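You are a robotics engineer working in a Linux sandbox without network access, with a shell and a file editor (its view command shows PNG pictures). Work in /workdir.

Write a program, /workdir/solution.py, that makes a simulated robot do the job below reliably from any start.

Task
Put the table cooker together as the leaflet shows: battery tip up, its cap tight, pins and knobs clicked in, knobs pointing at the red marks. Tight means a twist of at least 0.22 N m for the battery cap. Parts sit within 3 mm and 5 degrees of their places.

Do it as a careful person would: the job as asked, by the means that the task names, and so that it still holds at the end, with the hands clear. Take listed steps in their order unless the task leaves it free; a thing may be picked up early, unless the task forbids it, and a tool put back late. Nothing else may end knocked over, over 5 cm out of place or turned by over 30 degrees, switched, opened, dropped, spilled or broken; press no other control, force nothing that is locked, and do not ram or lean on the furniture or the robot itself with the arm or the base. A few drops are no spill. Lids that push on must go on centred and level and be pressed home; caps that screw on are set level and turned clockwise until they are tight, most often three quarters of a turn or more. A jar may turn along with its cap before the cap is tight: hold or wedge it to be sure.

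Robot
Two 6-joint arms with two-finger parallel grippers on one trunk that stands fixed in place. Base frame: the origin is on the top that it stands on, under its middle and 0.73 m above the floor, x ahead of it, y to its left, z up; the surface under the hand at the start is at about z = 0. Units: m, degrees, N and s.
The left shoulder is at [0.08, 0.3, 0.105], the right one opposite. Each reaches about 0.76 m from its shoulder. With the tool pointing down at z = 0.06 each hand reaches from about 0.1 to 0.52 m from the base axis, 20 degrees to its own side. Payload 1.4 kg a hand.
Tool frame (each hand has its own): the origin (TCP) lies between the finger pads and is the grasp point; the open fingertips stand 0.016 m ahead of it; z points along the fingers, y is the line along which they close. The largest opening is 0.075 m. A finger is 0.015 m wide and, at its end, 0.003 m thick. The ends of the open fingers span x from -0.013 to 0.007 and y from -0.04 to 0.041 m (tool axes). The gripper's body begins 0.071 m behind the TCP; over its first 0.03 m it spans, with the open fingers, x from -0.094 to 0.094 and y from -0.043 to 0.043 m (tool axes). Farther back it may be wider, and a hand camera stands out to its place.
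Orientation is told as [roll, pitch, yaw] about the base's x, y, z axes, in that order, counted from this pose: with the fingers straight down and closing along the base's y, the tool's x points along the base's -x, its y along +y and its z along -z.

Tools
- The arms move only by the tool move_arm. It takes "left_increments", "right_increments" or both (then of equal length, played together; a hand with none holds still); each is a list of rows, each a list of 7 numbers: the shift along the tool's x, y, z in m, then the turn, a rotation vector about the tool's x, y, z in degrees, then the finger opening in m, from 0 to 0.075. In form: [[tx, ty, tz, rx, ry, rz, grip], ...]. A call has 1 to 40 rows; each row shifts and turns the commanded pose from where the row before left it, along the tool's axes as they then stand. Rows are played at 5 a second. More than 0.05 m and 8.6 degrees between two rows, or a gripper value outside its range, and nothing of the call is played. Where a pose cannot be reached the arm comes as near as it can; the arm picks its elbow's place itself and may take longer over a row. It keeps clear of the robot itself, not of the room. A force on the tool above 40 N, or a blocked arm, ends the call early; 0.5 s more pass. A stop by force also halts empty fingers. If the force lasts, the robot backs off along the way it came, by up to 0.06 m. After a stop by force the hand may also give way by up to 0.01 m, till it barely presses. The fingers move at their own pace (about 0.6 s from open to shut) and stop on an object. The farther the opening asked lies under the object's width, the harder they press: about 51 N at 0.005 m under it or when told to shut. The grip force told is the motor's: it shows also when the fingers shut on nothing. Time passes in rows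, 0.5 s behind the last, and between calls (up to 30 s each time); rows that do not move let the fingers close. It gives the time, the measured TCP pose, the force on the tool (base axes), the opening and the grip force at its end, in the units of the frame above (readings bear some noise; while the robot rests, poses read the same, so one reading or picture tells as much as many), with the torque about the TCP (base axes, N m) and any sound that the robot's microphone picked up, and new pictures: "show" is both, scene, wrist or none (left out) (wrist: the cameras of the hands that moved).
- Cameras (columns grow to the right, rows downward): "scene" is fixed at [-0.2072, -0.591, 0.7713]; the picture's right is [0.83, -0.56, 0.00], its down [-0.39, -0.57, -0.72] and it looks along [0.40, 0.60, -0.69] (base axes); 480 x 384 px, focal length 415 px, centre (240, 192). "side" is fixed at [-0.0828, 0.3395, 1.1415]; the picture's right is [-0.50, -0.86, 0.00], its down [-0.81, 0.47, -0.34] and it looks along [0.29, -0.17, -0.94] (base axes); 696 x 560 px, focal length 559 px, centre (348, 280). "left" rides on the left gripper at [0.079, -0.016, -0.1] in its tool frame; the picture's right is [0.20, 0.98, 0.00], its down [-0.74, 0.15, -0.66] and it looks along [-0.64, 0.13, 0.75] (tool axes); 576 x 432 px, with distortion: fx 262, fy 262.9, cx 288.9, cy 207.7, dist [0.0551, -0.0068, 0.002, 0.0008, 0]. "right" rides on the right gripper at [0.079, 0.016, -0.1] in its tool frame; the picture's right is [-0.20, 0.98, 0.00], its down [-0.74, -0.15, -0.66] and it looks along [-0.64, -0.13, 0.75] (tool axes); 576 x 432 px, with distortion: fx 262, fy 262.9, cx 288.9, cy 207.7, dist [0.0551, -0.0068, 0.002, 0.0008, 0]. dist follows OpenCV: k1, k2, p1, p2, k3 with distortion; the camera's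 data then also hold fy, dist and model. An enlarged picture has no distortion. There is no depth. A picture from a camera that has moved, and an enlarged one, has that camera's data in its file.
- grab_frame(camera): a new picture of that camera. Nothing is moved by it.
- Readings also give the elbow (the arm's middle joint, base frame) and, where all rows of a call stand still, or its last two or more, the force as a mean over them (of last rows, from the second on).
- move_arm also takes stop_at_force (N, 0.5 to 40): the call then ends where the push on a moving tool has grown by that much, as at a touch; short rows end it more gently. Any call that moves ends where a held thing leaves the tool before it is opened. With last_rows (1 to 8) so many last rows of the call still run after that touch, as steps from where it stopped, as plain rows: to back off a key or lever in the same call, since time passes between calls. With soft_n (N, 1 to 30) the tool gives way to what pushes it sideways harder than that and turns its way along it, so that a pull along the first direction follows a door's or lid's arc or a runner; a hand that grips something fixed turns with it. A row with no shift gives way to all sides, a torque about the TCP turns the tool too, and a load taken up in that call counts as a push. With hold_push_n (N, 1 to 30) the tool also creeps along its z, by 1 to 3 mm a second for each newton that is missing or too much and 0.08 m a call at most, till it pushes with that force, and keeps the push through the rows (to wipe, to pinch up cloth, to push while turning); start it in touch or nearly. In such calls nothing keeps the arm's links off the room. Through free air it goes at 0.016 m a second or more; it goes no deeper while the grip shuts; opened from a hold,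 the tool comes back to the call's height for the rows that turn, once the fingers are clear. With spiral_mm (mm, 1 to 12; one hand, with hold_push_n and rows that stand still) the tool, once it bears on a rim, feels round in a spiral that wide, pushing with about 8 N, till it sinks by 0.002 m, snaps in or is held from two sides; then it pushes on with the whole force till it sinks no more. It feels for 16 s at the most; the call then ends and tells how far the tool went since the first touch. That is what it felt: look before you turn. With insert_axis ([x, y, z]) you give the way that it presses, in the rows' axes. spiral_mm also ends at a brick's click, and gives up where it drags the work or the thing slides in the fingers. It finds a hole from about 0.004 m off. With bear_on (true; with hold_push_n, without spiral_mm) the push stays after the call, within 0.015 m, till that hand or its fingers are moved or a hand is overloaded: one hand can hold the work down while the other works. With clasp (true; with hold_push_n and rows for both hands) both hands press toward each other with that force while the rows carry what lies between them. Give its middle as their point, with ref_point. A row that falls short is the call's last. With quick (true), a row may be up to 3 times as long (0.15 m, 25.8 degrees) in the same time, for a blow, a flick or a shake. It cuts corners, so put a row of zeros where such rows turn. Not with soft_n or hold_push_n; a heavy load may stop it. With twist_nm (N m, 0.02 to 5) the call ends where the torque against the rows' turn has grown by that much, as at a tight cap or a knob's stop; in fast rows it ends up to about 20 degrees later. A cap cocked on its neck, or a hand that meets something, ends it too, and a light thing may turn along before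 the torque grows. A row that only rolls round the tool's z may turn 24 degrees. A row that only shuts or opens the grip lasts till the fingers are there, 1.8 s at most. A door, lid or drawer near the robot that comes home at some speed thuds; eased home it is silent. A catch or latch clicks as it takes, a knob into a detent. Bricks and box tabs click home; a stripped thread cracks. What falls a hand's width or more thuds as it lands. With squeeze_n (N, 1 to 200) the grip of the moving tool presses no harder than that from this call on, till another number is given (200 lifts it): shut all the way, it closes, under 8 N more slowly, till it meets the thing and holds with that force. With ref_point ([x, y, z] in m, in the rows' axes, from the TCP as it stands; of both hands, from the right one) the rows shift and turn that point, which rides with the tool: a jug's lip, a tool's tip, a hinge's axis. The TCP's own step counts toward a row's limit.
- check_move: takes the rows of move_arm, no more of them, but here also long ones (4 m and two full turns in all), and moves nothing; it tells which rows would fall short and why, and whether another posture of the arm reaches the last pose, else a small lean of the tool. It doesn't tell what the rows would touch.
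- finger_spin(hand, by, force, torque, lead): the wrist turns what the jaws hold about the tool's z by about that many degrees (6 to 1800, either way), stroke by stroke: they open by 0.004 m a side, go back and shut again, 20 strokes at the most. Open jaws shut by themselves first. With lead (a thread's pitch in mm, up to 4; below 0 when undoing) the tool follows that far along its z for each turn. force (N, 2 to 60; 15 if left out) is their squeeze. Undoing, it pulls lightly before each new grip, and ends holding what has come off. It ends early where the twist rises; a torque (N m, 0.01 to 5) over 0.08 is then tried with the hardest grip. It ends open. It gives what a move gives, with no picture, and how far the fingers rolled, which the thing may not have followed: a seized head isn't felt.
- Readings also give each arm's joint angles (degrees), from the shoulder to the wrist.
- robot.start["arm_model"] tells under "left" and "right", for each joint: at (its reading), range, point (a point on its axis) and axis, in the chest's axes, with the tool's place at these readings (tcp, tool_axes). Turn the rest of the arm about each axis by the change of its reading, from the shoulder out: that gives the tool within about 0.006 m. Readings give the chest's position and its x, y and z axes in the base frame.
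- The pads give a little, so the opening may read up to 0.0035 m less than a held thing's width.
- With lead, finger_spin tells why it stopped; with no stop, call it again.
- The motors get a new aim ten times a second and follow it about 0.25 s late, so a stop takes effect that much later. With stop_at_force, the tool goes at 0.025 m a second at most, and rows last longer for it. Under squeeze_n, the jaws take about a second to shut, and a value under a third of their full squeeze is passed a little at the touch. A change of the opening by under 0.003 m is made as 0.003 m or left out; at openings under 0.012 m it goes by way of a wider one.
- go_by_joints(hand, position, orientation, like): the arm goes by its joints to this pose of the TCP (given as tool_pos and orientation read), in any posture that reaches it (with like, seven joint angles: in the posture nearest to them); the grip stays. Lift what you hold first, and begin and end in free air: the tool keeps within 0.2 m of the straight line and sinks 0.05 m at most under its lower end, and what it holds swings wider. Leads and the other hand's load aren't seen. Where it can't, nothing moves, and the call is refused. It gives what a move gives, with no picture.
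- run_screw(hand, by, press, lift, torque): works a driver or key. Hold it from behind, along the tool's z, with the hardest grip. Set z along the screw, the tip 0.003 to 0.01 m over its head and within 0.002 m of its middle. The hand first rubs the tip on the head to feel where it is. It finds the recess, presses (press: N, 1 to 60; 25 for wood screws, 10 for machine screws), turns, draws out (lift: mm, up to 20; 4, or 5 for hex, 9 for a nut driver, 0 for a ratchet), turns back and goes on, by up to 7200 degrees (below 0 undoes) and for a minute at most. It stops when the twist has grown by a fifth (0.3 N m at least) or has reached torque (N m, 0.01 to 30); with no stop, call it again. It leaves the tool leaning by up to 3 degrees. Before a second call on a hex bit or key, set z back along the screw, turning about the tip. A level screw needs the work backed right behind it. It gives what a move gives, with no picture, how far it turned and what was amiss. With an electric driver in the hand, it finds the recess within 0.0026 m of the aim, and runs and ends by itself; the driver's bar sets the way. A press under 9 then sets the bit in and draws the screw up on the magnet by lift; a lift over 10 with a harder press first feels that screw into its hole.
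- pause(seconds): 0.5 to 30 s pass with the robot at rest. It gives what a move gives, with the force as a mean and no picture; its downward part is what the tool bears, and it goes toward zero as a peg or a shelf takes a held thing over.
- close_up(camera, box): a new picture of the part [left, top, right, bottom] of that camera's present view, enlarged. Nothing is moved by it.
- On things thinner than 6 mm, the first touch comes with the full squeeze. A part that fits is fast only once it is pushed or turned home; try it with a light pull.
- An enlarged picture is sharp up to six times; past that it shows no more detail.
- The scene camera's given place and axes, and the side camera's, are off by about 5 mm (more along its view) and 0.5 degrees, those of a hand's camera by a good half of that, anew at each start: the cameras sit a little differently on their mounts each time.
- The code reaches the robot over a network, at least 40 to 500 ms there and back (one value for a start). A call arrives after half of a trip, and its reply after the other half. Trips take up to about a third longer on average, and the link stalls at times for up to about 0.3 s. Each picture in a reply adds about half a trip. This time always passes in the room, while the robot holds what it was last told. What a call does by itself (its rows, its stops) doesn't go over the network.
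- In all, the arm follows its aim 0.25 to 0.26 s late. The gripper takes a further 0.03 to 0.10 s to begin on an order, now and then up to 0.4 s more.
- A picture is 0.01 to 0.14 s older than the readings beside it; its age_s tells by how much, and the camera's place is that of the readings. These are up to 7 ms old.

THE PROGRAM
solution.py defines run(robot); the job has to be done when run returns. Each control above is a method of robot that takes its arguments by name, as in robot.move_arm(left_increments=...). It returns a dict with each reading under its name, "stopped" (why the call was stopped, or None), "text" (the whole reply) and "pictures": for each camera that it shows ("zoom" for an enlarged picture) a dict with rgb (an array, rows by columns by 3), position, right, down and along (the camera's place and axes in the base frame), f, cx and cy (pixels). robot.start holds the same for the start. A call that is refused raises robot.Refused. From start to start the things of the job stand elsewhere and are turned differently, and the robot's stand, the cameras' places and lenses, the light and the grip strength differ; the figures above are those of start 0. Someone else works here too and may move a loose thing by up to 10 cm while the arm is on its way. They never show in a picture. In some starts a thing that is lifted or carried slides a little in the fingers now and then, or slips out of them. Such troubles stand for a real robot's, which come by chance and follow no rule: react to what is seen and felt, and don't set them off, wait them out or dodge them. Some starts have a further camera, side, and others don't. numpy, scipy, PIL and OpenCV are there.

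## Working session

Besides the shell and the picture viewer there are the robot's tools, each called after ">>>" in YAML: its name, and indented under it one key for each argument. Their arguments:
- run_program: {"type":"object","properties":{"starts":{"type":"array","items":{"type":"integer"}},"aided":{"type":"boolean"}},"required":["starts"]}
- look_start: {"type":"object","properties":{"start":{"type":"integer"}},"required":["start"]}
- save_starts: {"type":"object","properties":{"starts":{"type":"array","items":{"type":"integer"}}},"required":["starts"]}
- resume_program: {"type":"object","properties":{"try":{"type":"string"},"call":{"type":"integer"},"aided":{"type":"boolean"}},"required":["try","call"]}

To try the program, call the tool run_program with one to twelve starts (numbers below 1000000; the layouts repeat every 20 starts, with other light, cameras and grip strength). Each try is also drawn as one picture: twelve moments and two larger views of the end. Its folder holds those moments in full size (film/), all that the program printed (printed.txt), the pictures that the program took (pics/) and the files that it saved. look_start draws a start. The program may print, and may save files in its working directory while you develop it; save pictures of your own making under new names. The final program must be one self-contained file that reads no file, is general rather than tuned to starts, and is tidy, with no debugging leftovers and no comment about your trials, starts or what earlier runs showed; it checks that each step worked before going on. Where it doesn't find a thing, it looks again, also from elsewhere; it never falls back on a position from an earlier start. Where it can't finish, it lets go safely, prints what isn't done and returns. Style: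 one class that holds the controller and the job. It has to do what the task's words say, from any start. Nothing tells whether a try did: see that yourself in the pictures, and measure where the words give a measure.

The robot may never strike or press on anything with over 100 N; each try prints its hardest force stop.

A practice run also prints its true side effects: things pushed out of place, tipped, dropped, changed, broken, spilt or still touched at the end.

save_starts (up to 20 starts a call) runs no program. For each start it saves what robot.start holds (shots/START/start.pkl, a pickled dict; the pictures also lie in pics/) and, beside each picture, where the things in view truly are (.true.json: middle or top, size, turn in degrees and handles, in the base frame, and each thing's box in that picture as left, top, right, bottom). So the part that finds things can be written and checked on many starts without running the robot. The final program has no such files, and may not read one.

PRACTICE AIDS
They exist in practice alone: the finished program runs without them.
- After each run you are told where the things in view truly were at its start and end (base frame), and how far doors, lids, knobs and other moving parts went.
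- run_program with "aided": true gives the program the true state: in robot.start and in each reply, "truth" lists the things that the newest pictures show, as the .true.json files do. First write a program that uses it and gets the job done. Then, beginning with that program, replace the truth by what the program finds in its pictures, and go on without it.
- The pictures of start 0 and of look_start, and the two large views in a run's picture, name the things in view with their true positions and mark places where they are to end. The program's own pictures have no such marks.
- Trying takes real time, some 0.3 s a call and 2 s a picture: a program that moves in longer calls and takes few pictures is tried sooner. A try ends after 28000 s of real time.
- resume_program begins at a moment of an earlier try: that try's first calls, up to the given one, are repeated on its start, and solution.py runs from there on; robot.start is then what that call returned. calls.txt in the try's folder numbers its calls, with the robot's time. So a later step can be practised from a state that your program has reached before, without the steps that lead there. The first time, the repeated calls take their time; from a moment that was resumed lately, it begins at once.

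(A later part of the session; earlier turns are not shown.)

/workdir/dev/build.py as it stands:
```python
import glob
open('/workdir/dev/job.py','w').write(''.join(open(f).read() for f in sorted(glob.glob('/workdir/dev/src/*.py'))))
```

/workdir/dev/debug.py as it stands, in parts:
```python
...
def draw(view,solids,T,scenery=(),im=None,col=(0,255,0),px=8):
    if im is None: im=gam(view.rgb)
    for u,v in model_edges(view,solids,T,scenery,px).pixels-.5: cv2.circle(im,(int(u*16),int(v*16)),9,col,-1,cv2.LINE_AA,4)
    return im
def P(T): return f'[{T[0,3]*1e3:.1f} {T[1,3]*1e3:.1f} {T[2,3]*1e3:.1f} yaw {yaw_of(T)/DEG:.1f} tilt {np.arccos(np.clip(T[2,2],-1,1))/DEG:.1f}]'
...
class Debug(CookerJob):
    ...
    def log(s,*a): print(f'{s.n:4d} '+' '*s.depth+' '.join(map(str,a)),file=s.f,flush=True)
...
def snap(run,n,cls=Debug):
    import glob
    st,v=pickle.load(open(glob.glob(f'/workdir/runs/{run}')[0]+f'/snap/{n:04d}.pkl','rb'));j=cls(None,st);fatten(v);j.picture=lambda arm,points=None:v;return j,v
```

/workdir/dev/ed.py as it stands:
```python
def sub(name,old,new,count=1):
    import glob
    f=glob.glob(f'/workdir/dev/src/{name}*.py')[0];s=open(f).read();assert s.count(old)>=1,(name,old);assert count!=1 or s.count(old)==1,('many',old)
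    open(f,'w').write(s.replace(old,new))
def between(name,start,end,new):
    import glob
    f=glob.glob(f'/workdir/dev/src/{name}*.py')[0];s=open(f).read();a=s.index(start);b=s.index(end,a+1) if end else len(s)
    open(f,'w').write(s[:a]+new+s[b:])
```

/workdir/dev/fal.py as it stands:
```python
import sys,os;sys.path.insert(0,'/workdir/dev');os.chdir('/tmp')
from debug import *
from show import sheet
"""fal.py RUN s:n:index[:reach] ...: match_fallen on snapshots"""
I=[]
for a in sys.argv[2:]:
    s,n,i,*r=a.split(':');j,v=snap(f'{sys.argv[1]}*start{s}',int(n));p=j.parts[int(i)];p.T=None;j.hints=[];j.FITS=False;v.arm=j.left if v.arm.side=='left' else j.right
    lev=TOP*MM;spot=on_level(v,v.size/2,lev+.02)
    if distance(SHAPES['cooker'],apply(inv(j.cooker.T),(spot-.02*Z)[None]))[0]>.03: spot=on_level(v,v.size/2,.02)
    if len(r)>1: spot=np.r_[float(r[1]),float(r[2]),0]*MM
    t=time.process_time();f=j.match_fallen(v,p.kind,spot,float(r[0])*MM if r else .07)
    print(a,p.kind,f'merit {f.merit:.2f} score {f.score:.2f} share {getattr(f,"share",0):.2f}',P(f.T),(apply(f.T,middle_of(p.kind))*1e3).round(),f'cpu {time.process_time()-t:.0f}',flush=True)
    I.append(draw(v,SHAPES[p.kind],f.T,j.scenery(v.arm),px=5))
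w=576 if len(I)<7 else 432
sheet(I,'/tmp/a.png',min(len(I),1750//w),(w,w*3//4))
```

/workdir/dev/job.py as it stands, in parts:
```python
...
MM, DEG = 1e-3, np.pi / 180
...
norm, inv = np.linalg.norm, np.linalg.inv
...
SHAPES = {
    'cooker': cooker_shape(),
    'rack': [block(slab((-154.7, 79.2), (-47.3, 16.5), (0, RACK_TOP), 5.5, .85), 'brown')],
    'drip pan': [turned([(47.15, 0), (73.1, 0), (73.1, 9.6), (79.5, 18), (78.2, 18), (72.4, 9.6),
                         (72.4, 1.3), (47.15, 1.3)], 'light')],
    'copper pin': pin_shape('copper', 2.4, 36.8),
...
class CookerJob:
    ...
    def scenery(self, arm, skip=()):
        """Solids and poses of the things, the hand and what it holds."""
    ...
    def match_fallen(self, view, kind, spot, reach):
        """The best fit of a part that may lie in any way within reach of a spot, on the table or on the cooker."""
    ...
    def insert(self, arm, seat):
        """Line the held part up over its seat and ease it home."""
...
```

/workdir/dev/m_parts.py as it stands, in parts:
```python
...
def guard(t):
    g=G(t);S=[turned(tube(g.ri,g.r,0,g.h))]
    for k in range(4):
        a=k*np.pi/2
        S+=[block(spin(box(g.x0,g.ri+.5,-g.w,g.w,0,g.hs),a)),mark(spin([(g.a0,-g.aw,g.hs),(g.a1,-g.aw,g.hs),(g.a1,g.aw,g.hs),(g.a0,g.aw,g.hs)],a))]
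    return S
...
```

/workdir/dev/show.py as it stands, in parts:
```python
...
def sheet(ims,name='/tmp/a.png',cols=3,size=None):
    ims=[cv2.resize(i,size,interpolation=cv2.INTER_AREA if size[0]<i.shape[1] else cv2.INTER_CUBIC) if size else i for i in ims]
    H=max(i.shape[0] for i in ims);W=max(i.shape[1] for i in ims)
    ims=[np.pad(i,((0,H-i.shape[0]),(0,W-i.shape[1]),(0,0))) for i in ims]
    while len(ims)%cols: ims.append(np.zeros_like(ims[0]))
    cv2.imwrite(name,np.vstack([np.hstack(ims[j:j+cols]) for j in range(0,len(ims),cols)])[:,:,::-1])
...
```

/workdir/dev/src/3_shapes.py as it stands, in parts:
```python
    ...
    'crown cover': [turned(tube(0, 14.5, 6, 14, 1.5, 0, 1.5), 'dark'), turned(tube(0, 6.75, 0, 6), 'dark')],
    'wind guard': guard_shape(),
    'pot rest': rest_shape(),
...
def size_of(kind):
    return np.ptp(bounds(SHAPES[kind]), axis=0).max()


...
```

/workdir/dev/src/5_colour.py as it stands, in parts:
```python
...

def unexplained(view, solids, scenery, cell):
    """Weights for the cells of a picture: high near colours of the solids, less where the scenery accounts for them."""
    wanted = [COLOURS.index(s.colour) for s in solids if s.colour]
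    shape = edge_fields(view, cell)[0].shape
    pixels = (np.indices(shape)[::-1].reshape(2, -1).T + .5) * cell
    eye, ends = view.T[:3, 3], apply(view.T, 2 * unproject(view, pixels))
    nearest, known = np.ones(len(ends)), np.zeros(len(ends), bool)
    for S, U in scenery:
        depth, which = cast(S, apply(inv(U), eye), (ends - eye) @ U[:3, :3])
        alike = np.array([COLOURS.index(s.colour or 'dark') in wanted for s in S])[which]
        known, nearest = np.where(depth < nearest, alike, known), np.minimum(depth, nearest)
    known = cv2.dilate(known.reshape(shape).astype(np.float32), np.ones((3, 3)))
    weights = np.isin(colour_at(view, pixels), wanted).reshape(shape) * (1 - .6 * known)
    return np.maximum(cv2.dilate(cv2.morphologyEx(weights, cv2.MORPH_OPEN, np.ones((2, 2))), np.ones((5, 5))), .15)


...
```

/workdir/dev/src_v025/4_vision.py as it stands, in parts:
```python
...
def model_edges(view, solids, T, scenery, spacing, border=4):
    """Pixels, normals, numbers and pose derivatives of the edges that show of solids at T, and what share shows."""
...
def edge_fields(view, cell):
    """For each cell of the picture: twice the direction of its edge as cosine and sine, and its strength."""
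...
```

```bash
cd /workdir/dev; sed -n '/^def model_edges/,/^def picture_edges/p' src/4_vision.py; cp src/5_colour.py /tmp/5_before.py; python - <<'EOF'
from ed import *
sub('5','''def unexplained(view, solids, scenery, cell):
    """Weights for the cells of a picture: high near colours of the solids, less where the scenery accounts for them."""
''','''def known_edges(view, scenery, cell):
    """Which cells of a picture show an edge that runs along a nearby edge of the scenery."""
    cosine, sine, _ = edge_fields(view, cell)
    marks, ways = np.zeros((12, *cosine.shape), np.uint8), np.arctan2(sine, cosine) / 2 // (15 * DEG) % 12
    for k, (solids, T) in enumerate(scenery):
        edges = model_edges(view, solids, T, scenery[:k] + scenery[k + 1:], cell, cell)
        (u, v), (a, b) = (edges.pixels.T / cell).astype(int), edges.normals.T
        marks[(np.arctan2(b, a) // (15 * DEG) + np.c_[-1:2]).astype(int) % 12, v, u] = 1
    marks = np.array([cv2.dilate(layer, np.ones((5, 5))) for layer in marks])
    return np.take_along_axis(marks, ways[None].astype(int), 0)[0]


def unexplained(view, solids, scenery, cell):
    """Weights for the cells of a picture: high near colours of the solids, less where the scenery accounts for them."""
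''')
sub('5','''    return np.maximum(cv2.dilate(cv2.morphologyEx(weights, cv2.MORPH_OPEN, np.ones((2, 2))), np.ones((5, 5))), .15)
''','''    weights = cv2.dilate(cv2.morphologyEx(weights, cv2.MORPH_OPEN, np.ones((2, 2))), np.ones((5, 5)))
    return np.maximum(weights, .15) * (1 - .7 * known_edges(view, scenery, cell))
''')
EOF
python build.py && python lint.py; timeout 110 python fal.py 026 165:313:9:87:350:182 165:317:9:87:350:182 165:334:9:87:350:182 165:342:9:87:350:182 169:426:2:80:360:140 169:442:2:80:360:140 
```

```text
def model_edges(view, solids, T, scenery, spacing, border=4):
    """Pixels, normals, numbers and pose derivatives of the edges that show of solids at T, and what share shows."""
    eye, to_camera = apply(inv(T), view.T[:3, 3]), inv(view.T) @ T
    step = spacing * max(box_distance(*bounds(solids), eye), .08) / view.f[0]
    P, tangents, numbers = outline(solids, eye, step)
    keep = inside(view, project(view, apply(to_camera, P)), border)
    share = keep.mean()
    keep[keep] = in_sight([(solids, T)], apply(T, P[keep]), view.T[:3, 3])
    keep[keep] = unhidden = in_sight(scenery, apply(T, P[keep]), view.T[:3, 3])
    share *= unhidden.sum() / max(len(unhidden), 1)
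    P, tangents, seen = P[keep], tangents[keep], apply(to_camera, P[keep])
    pixels = project(view, seen)
    G = np.stack([project(view, seen + 1e-5 * axis) - pixels for axis in to_camera[:3, :3].T], -1) / 1e-5
    share *= len(np.unique((pixels // spacing) @ [1, 1e4])) / max(len(pixels), 1)
    normals = np.einsum('nij,nj->ni', G, tangents)[:, ::-1] * [-1, 1]
    normals /= norm(normals, axis=1)[:, None] + 1e-9
    g = np.einsum('ni,nij->nj', normals, G)
    return Record(pixels=pixels, normals=normals, numbers=numbers[keep], J=np.c_[g, np.cross(P, g)], share=share)


def picture_edges(view, edges, width):
2656 lines
165:313:9:87:350:182 pot rest merit 0.42 score 0.48 share 0.49 [367.5 247.3 44.9 yaw -47.1 tilt 20.4] [383. 241.  69.] cpu 10
165:317:9:87:350:182 pot rest merit 0.47 score 0.47 share 0.54 [302.9 209.6 57.1 yaw 8.9 tilt 48.1] [313. 232.  74.] cpu 10
165:334:9:87:350:182 pot rest merit 0.47 score 0.50 share 0.53 [341.7 247.8 60.5 yaw -102.6 tilt 47.9] [319. 242.  79.] cpu 11
165:342:9:87:350:182 pot rest merit 0.00 score 0.00 share 0.00 [0.0 0.0 0.0 yaw 0.0 tilt 0.0] [ 9.  0. 28.] cpu 9
169:426:2:80:360:140 white pin merit 0.08 score 0.36 share 0.54 [411.3 206.4 98.7 yaw -121.2 tilt 136.9] [402. 199.  86.] cpu 5
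169:442:2:80:360:140 white pin merit 0.00 score 0.00 share 0.00 [0.0 0.0 0.0 yaw 0.0 tilt 0.0] [ 0.  0. 17.] cpu 1
```

View /tmp/a.png

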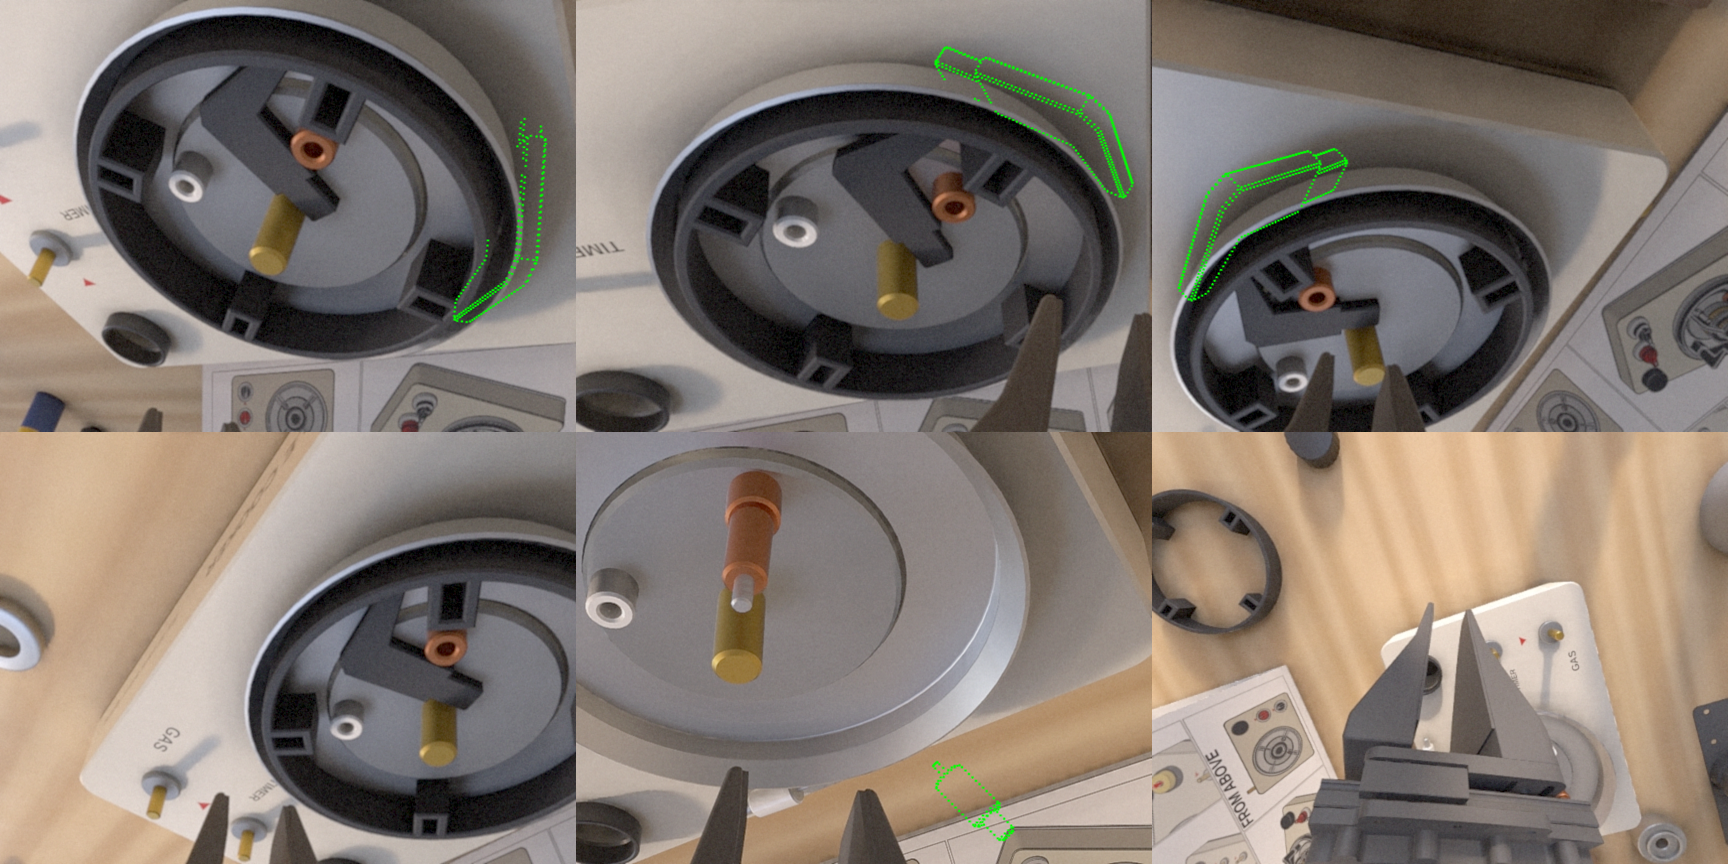

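```bash
cd /workdir/dev; cat > t12.py <<'EOF'
import sys,os;sys.path.insert(0,'/workdir/dev');os.chdir('/tmp')
from debug import *
from show import sheet
I=[]
for s,n,i in((165,313,9),(165,334,9)):
    j,v=snap(f'026*start{s}',n);p=j.parts[i];p.T=None;v.arm=j.left if v.arm.side=='left' else j.right
    sc=j.scenery(v.arm);spot=np.r_[.35,.182,0];scale=v.f[0]/norm(np.r_[spot[:2],.076]-v.T[:3,3]);cell=int(np.clip(scale*size_of(p.kind)/24,3,7));print(cell,scale)
    w=unexplained(v,SHAPES[p.kind],sc,cell);f=edge_fields(v,cell)[2]/.3
    big=lambda a:np.repeat(cv2.resize((a*255).clip(0,255).astype(np.uint8),tuple(v.size),interpolation=0)[...,None],3,2)
    I+=[big(w),big(w*f),draw(v,SHAPES['wind guard'],j.guard.T,sc[-1:],px=5)]
sheet(I,'/tmp/a.png',3,(576,432))
EOF
timeout 100 python t12.py
```

```text
6 2732.527013079586
5 2454.478537162317
```

View /tmp/a.png

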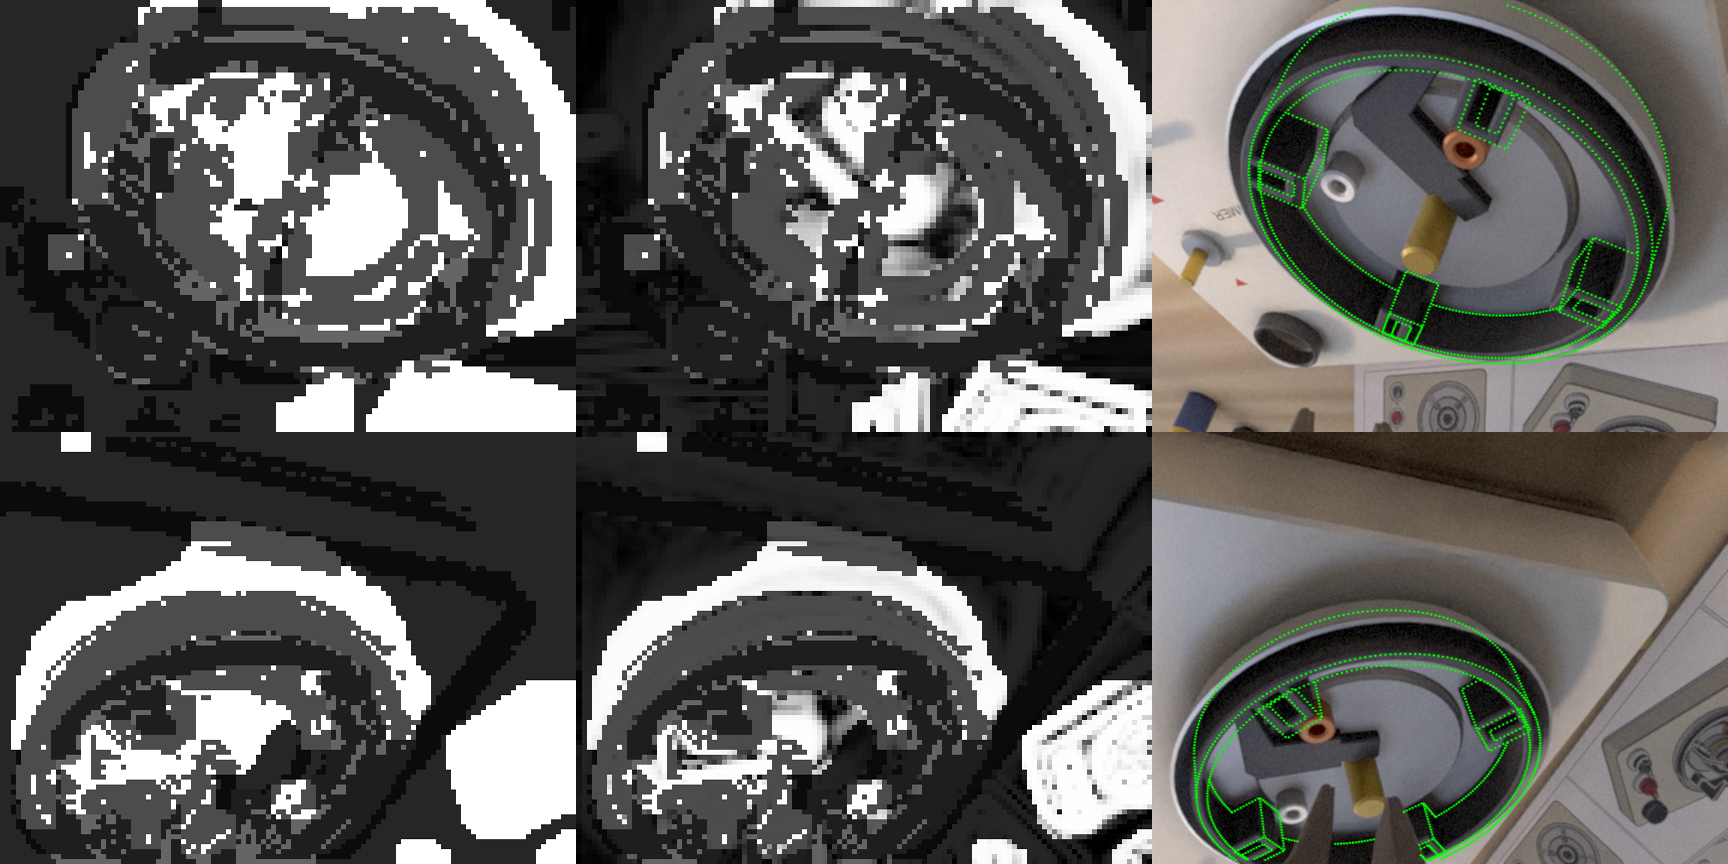

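```bash
cd /workdir/dev; python - <<'EOF'
from ed import *
sub('5','''def unexplained(view, solids, scenery, cell):
    """Weights for the cells of a picture: high near colours of the solids, less where the scenery accounts for them."""
''','''def crispness(view, cell):
    """For the cells of a picture: 1 near a sharp edge, less in the even shading of a shadow."""
    strength = edge_fields(view, cell)[2] / .3
    slope = np.sqrt(strength / (1.0001 - strength))
    return cv2.dilate(np.clip(4 * (1 - cv2.GaussianBlur(slope + .3, (0, 0), 2) / (slope + .2)), .3, 1), np.ones((3, 3)))


def unexplained(view, solids, scenery, cell):
    """Weights for the cells of a picture: high near colours of the solids, less where the scenery accounts for them."""
''')
sub('5','''(1 - .7 * known_edges(view, scenery, cell))''','''(1 - .5 * known_edges(view, scenery, cell)) * crispness(view, cell)''')
EOF
python build.py; (timeout 110 python fal.py 026 165:313:9:87:350:182 165:317:9:87:350:182 165:334:9:87:350:182 165:342:9:87:350:182  169:426:2:80:360:140 169:438:2:80:380:120 & sleep 1; timeout 60 python t12.py; cp /tmp/a.png /tmp/b.png; wait)
```

```text
6 2732.527013079586
5 2454.478537162317
165:313:9:87:350:182 pot rest merit 0.42 score 0.49 share 0.35 [361.6 176.0 57.0 yaw 98.4 tilt 72.4] [335. 187.  59.] cpu 12
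165:317:9:87:350:182 pot rest merit 0.64 score 0.73 share 0.41 [374.1 187.4 62.1 yaw 101.4 tilt 90.1] [345. 191.  62.] cpu 13
165:334:9:87:350:182 pot rest merit 0.44 score 0.52 share 0.56 [409.0 241.5 86.1 yaw -137.2 tilt 88.6] [385. 258.  79.] cpu 14
165:342:9:87:350:182 pot rest merit 0.80 score 0.81 share 0.49 [372.8 183.2 60.9 yaw 101.6 tilt 90.6] [344. 186.  61.] cpu 14
169:426:2:80:360:140 white pin merit 0.08 score 0.36 share 0.54 [411.3 206.4 98.7 yaw -121.2 tilt 136.9] [402. 199.  86.] cpu 5
169:438:2:80:380:120 white pin merit 0.00 score 0.00 share 0.00 [0.0 0.0 0.0 yaw 0.0 tilt 0.0] [ 0.  0. 17.] cpu 5
```

View /tmp/b.png

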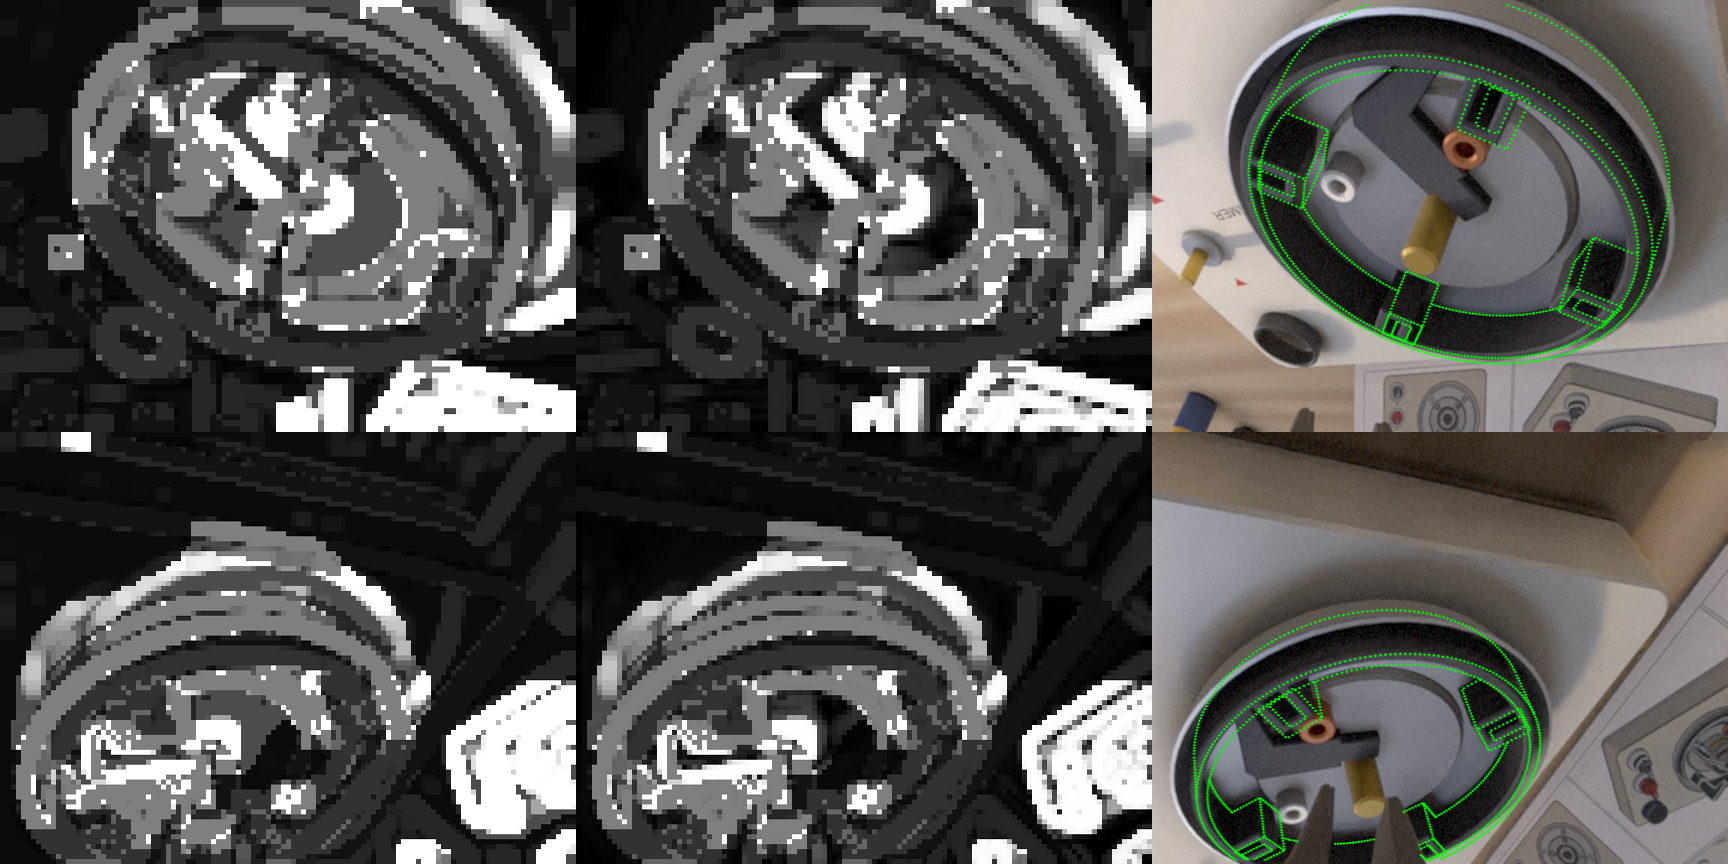

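```bash
cd /workdir/dev; python - <<'EOF' > /tmp/cases.txt
import re,glob,os
idx={'drip pan':0,'copper pin':1,'white pin':2,'burner head':3,'flame ring':4,'crown':5,'ring cover':6,'crown cover':7,'wind guard':8,'pot rest':9,'battery':13,'cap':14,'collar':15,'black knob':17,'red knob':18}
seen={}
for d in sorted(glob.glob('/workdir/runs/026_start*')):
    for m in re.finditer(r'match fallen ([a-z ]+) v(\d+) merit (\S+) score \S+ \[(\S+) (\S+) (\S+)',open(d+'/log.txt').read()):
        if float(m[3])>.66 and seen.get(m[1],0)<1+(m[1]=='pot rest') and os.path.exists(d+f'/snap/{int(m[2]):04d}.pkl'):
            seen[m[1]]=seen.get(m[1],0)+1
            print(f"{d[-3:]}:{m[2]}:{idx[m[1]]}:80:{float(m[4])+25:.0f}:{float(m[5])-20:.0f}",m[1].replace(' ','_'),m[3],m[4],m[5],m[6])
EOF
cat /tmp/cases.txt | tr '\n' ';'; echo; A=$(awk 'NR%2{print $1}' /tmp/cases.txt); B=$(awk 'NR%2==0{print $1}' /tmp/cases.txt); (timeout 115 python fal.py 026 $A & timeout 115 python fal.py 026 $B; wait) | cut -c1-130
```

```text
160:191:5:80:557:-160 crown 0.83 532.2 -139.7 12.5;160:285:7:80:507:-338 crown_cover 0.87 481.9 -318.3 2.3;161:167:13:80:565:-345 battery 0.79 539.6 -324.6 16.2;163:574:14:80:364:36 cap 0.67 339.0 55.5 68.8;165:566:9:80:439:250 pot_rest 0.69 413.7 270.4 19.7;167:241:8:80:272:-164 wind_guard 0.71 246.7 -144.5 -0.3;167:335:9:80:392:169 pot_rest 0.79 366.9 188.8 68.2;170:181:1:80:385:86 copper_pin 0.70 360.4 106.5 61.1;170:278:2:80:292:343 white_pin 0.75 266.7 363.1 4.7;170:543:3:80:356:413 burner_head 0.92 330.7 433.1 21.0;171:202:4:80:382:179 flame_ring 0.75 357.5 199.3 65.7;171:336:6:80:395:214 ring_cover 0.79 369.7 233.7 54.9;172:459:18:80:363:-298 red_knob 0.70 337.6 -278.5 13.7;173:151:0:80:396:106 drip_pan 0.69 371.4 126.4 27.6;
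160:191:5:80:557:-160 crown merit 0.83 score 0.88 share 0.77 [532.3 -139.7 12.4 yaw -58.2 tilt 89.8] [ 523. -145.   12.] cpu 6
160:285:7:80:507:-338 crown cover merit 0.88 score 0.95 share 0.73 [481.9 -318.3 2.2 yaw -21.6 tilt 0.7] [ 482. -318.    9.] cpu 6
163:574:14:80:364:36 cap merit 0.67 score 0.72 share 0.66 [333.2 61.5 84.2 yaw -18.8 tilt 150.5] [336.  58.  76.] cpu 6
161:167:13:80:565:-345 battery merit 0.79 score 0.84 share 0.62 [539.6 -324.6 16.2 yaw 30.3 tilt 90.5] [ 524. -298.   16.] cpu 6
167:241:8:80:272:-164 wind guard merit 0.71 score 0.84 share 0.51 [246.7 -144.5 -0.3 yaw 62.2 tilt 0.7] [ 247. -145.   11.] cpu 11
170:181:1:80:385:86 copper pin merit 0.70 score 0.77 share 0.58 [359.7 107.2 62.0 yaw 149.2 tilt 90.8] [371. 122.  62.] cpu 6
170:543:3:80:356:413 burner head merit 0.92 score 0.93 share 0.65 [330.7 433.0 20.9 yaw -1.3 tilt 179.6] [331. 433.  11.] cpu 7
165:566:9:80:439:250 pot rest merit 0.69 score 0.74 share 0.65 [413.7 270.5 19.7 yaw 135.4 tilt 89.9] [427. 297.  20.] cpu 24
171:336:6:80:395:214 ring cover merit 0.78 score 0.81 share 0.55 [369.9 233.6 54.8 yaw 22.3 tilt 0.4] [370. 234.  61.] cpu 8
167:335:9:80:392:169 pot rest merit 0.62 score 0.72 share 0.38 [371.8 181.9 61.8 yaw -170.4 tilt 77.0] [343. 186.  59.] cpu 14
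173:151:0:80:396:106 drip pan merit 0.69 score 0.85 share 0.42 [371.0 126.6 27.9 yaw 8.7 tilt 23.2] [371. 123.  36.] cpu 7
170:278:2:80:292:343 white pin merit 0.50 score 0.58 share 0.80 [256.6 363.7 -9.5 yaw 10.2 tilt 30.7] [248. 367.   5.] cpu 6
171:202:4:80:382:179 flame ring merit 0.75 score 0.80 share 0.67 [357.5 199.3 65.7 yaw -7.9 tilt 22.7] [359. 201.  71.] cpu 7
172:459:18:80:363:-298 red knob merit 0.64 score 0.83 share 0.50 [337.6 -278.3 13.8 yaw 36.9 tilt 88.8] [ 345. -290.   14.] cpu 12
```

```bash
cd /workdir/dev; cat > t13.py <<'EOF'
import sys,os;sys.path.insert(0,'/workdir/dev');os.chdir('/tmp')
from debug import *
import job
mode=sys.argv[1]
if mode=='old': job.crispness=lambda v,c:1;job.known_edges=lambda v,s,c:0
for a in sys.argv[2:]:
    s,n,i,*r=a.split(':');j,v=snap(f'026*start{s}',int(n));p=j.parts[int(i)];p.T=None;v.arm=j.left if v.arm.side=='left' else j.right
    spot=np.r_[float(r[1]),float(r[2]),0]*MM
    f=j.match_fallen(v,p.kind,spot,float(r[0])*MM)
    print(mode,a,p.kind,f'merit {f.merit:.2f}',P(f.T),flush=True)
EOF
grep -hE "match fallen (white|copper) pin" ../runs/026_start1{69,70}/log.txt | awk '$8>0.55' | cut -c1-120
C="170:278:2:80:292:343 170:278:2:80:250:370 170:278:2:40:260:360 167:335:9:80:392:169 167:335:9:87:350:180"; (timeout 110 python t13.py old $C & timeout 110 python t13.py new $C; wait) | sort -k2,2
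```

```text
 409    match fallen white pin v409 merit 0.65 score 0.83 [388.8 101.0 58.3 yaw -4.1 tilt 89.8] cpu 5
 181    match fallen copper pin v181 merit 0.70 score 0.78 [360.4 106.5 61.1 yaw -35.5 tilt 90.0] cpu 5
 278    match fallen white pin v278 merit 0.75 score 0.84 [266.7 363.1 4.7 yaw 78.0 tilt 90.2] cpu 5
new 167:335:9:80:392:169 pot rest merit 0.62 [371.8 181.9 61.8 yaw -170.4 tilt 77.0]
old 167:335:9:80:392:169 pot rest merit 0.60 [372.5 180.9 60.7 yaw -171.5 tilt 76.0]
new 167:335:9:87:350:180 pot rest merit 0.79 [366.8 189.0 68.4 yaw 18.0 tilt 86.9]
old 167:335:9:87:350:180 pot rest merit 0.51 [365.8 184.0 64.4 yaw 167.6 tilt 72.1]
new 170:278:2:40:260:360 white pin merit 0.75 [266.6 363.1 4.1 yaw -102.2 tilt 89.9]
old 170:278:2:40:260:360 white pin merit 0.75 [266.6 363.1 4.1 yaw -102.2 tilt 89.9]
new 170:278:2:80:250:370 white pin merit 0.75 [266.6 363.2 4.6 yaw -106.7 tilt 90.6]
old 170:278:2:80:250:370 white pin merit 0.76 [266.6 363.2 4.6 yaw -106.7 tilt 90.6]
new 170:278:2:80:292:343 white pin merit 0.50 [256.6 363.7 -9.5 yaw 10.2 tilt 30.7]
old 170:278:2:80:292:343 white pin merit 0.75 [266.5 363.1 4.0 yaw 76.5 tilt 89.7]
```

```bash
cd /workdir/dev; python build.py && python lint.py; cp job.py job_v027.py; rm -rf src_v027; cp -r src src_v027; echo '{"limit":6600,"go_on":1}' > cfg.json; cat ../solution.py; cat dev_run.py | head -60
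```

```text
2663 lines
import sys;sys.path.insert(0,'/workdir/dev')
from dev_run import run
from debug import *
import glob,json
class Quit(Exception): pass
class D(Debug):
    FITS=False
    TRACE=('fit_part','pick','put','approach','sight_part','sight_seat','insert','feed','coax','press','tighten','check_seat','set_down','search','recover','advance','touch_up','clear_hands','search_round','look_at','screw')
    def solve_calibration(s,seen):
        r=super().solve_calibration(seen);s.log('CAL',P(s.cooker.T),'rms',np.sqrt((r*r).mean()).round(2),'max',abs(r).max().round(1))
    def match(s,view,kind,guesses,*a,**k):
        f=super().match(view,kind,guesses,*a,**k);who=sys._getframe(1).f_code.co_name
        if who=='sight_seated': s.log(f'SEATED {kind} v{view.n} score {f.score:.2f}',(offset(guesses[0],f.T)*UN).round(1))
        elif s.clutter is not None: s.log(f'match {kind} v{view.n} merit {f.merit:.2f} score {f.score:.2f}')
        return f
    def match_fallen(s,view,kind,*a):
        t=time.process_time();f=super().match_fallen(view,kind,*a);s.log(f'match fallen {kind} v{view.n} merit {f.merit:.2f} score {f.score:.2f}',P(f.T),f'cpu {time.process_time()-t:.0f}');return f
    def traced(s,name,f):
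        return super().traced(name,f) if name not in('pick','put','approach','tighten','screw') else (lambda *m:super(D,s).traced(name,lambda:f(*m))())
    def plan(s,part,*a):
        t=time.process_time();m=super().plan(part,*a)
        if not m: return None
        s.log('PLAN',m.source.part.name,s.daring or '', f"{m.arm.side} final={m.final} c{m.cost:.1f} t{np.arccos(-m.grasp.T[2,2])/DEG*np.sign(-m.grasp.T[2,0]):.0f} {P(m.take)} -> {P(m.put)}",f'cpu {time.process_time()-t:.0f}');return m
    DROP=()
    def fit_part(s,part):
        s.to_drop=part.kind in s.DROP;super().fit_part(part)
    def move(s,arm,aims,**k):
        if arm.part and getattr(s,'to_drop',0) and sys._getframe(1).f_code.co_name=='make_way':
            s.to_drop=False;n=int(min(len(aims)-4,36)*np.random.default_rng().uniform(.1,.9))+1;aims=np.array(aims[:n+4]);R=s.rows(arm,aims)
            for r in R[n:]: r[6]=float(min(arm.grasp.release+.004,OPEN))
            s.call('move_arm',**{arm.side+'_increments':R});arm.aim=aims[-1];s.log('PLAN dropped it',P(s.tool(arm)@arm.hold));s.set_grip(arm,0);raise RuntimeError('dropped on purpose')
        super().move(arm,aims,**k)
    def topple(s,p,lean):
        import job
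        keep=job.lean_cost,job.leaning_poses
        for goal in (90,180)[:lean//90]:
            h,sp=np.radians(list(product(range(0,360,15),range(0,360,30) if p.kind in KNOBS else [0]))).T
            job.lean_cost=lambda k,T:abs(np.arccos(np.clip(T[2,2],-1,1))/DEG-goal)/3
            job.leaning_poses=lambda k:on_table(k,np.vstack([turn(2,h)@turn(1,(goal-d)*DEG)@turn(2,sp)@pose(p=-middle_of(k)) for d in (0,15)]))
            s.daring=2.5*MM;so=s.site(p,p.T,'source',righting_grasps(p.kind));m=s.relay(so,s.spots(p,so.grasps,True));job.lean_cost,job.leaning_poses=keep
            s.log('PLAN topple',p.name,m and f'{m.arm.side} c{m.cost:.1f} {P(m.put)}')
            try: m and s.pick(m) and s.put(m)
            except RuntimeError as e: s.log('PLAN topple failed',e);s.recover()
            if p.T is None and goal<lean: s.find_again(p)
    def let_go(s,arm):
        s.placed=arm.part;super().let_go(arm)
    def put(s,move):
        r=super().put(move);p=s.placed
        if p.done and p.kind in KNOBS+PINS:
            with suppress(RuntimeError): s.sight_seated(move.arm,p)
        return r
    def hemmed_in(s,*a):
        n=s.n;r=super().hemmed_in(*a)
        if s.n>n: s.log('PLAN hemmed',s.n-n,r)
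        return r
    def plan_held(s,*a):
        m=super().plan_held(*a);s.log('PLAN held',f'final={m.final} c{m.cost:.1f} {P(m.put)}');return m
    def plan_turning(s,*a):
        m=super().plan_turning(*a);s.log('PLAN turn',f'{m.arm.side} stroke {len(m.arc)//4*10} t{np.arccos(-m.grasp.T[2,2])/DEG*np.sign(-m.grasp.T[2,0]):.0f}');return m
    def sweep(s,arm,tools,*a,**k):
        T=s.tool(arm);r=super().sweep(arm,tools,*a,**k)
        if k: s.log('STROKE',r,f'turned {-yaw_of(s.tool(arm)@inv(T))/DEG:.1f}','T',s.reply[arm.side+'_torque'],'F',s.reply[arm.side+'_contact_force'],'q',arm.reading/DEG)
```

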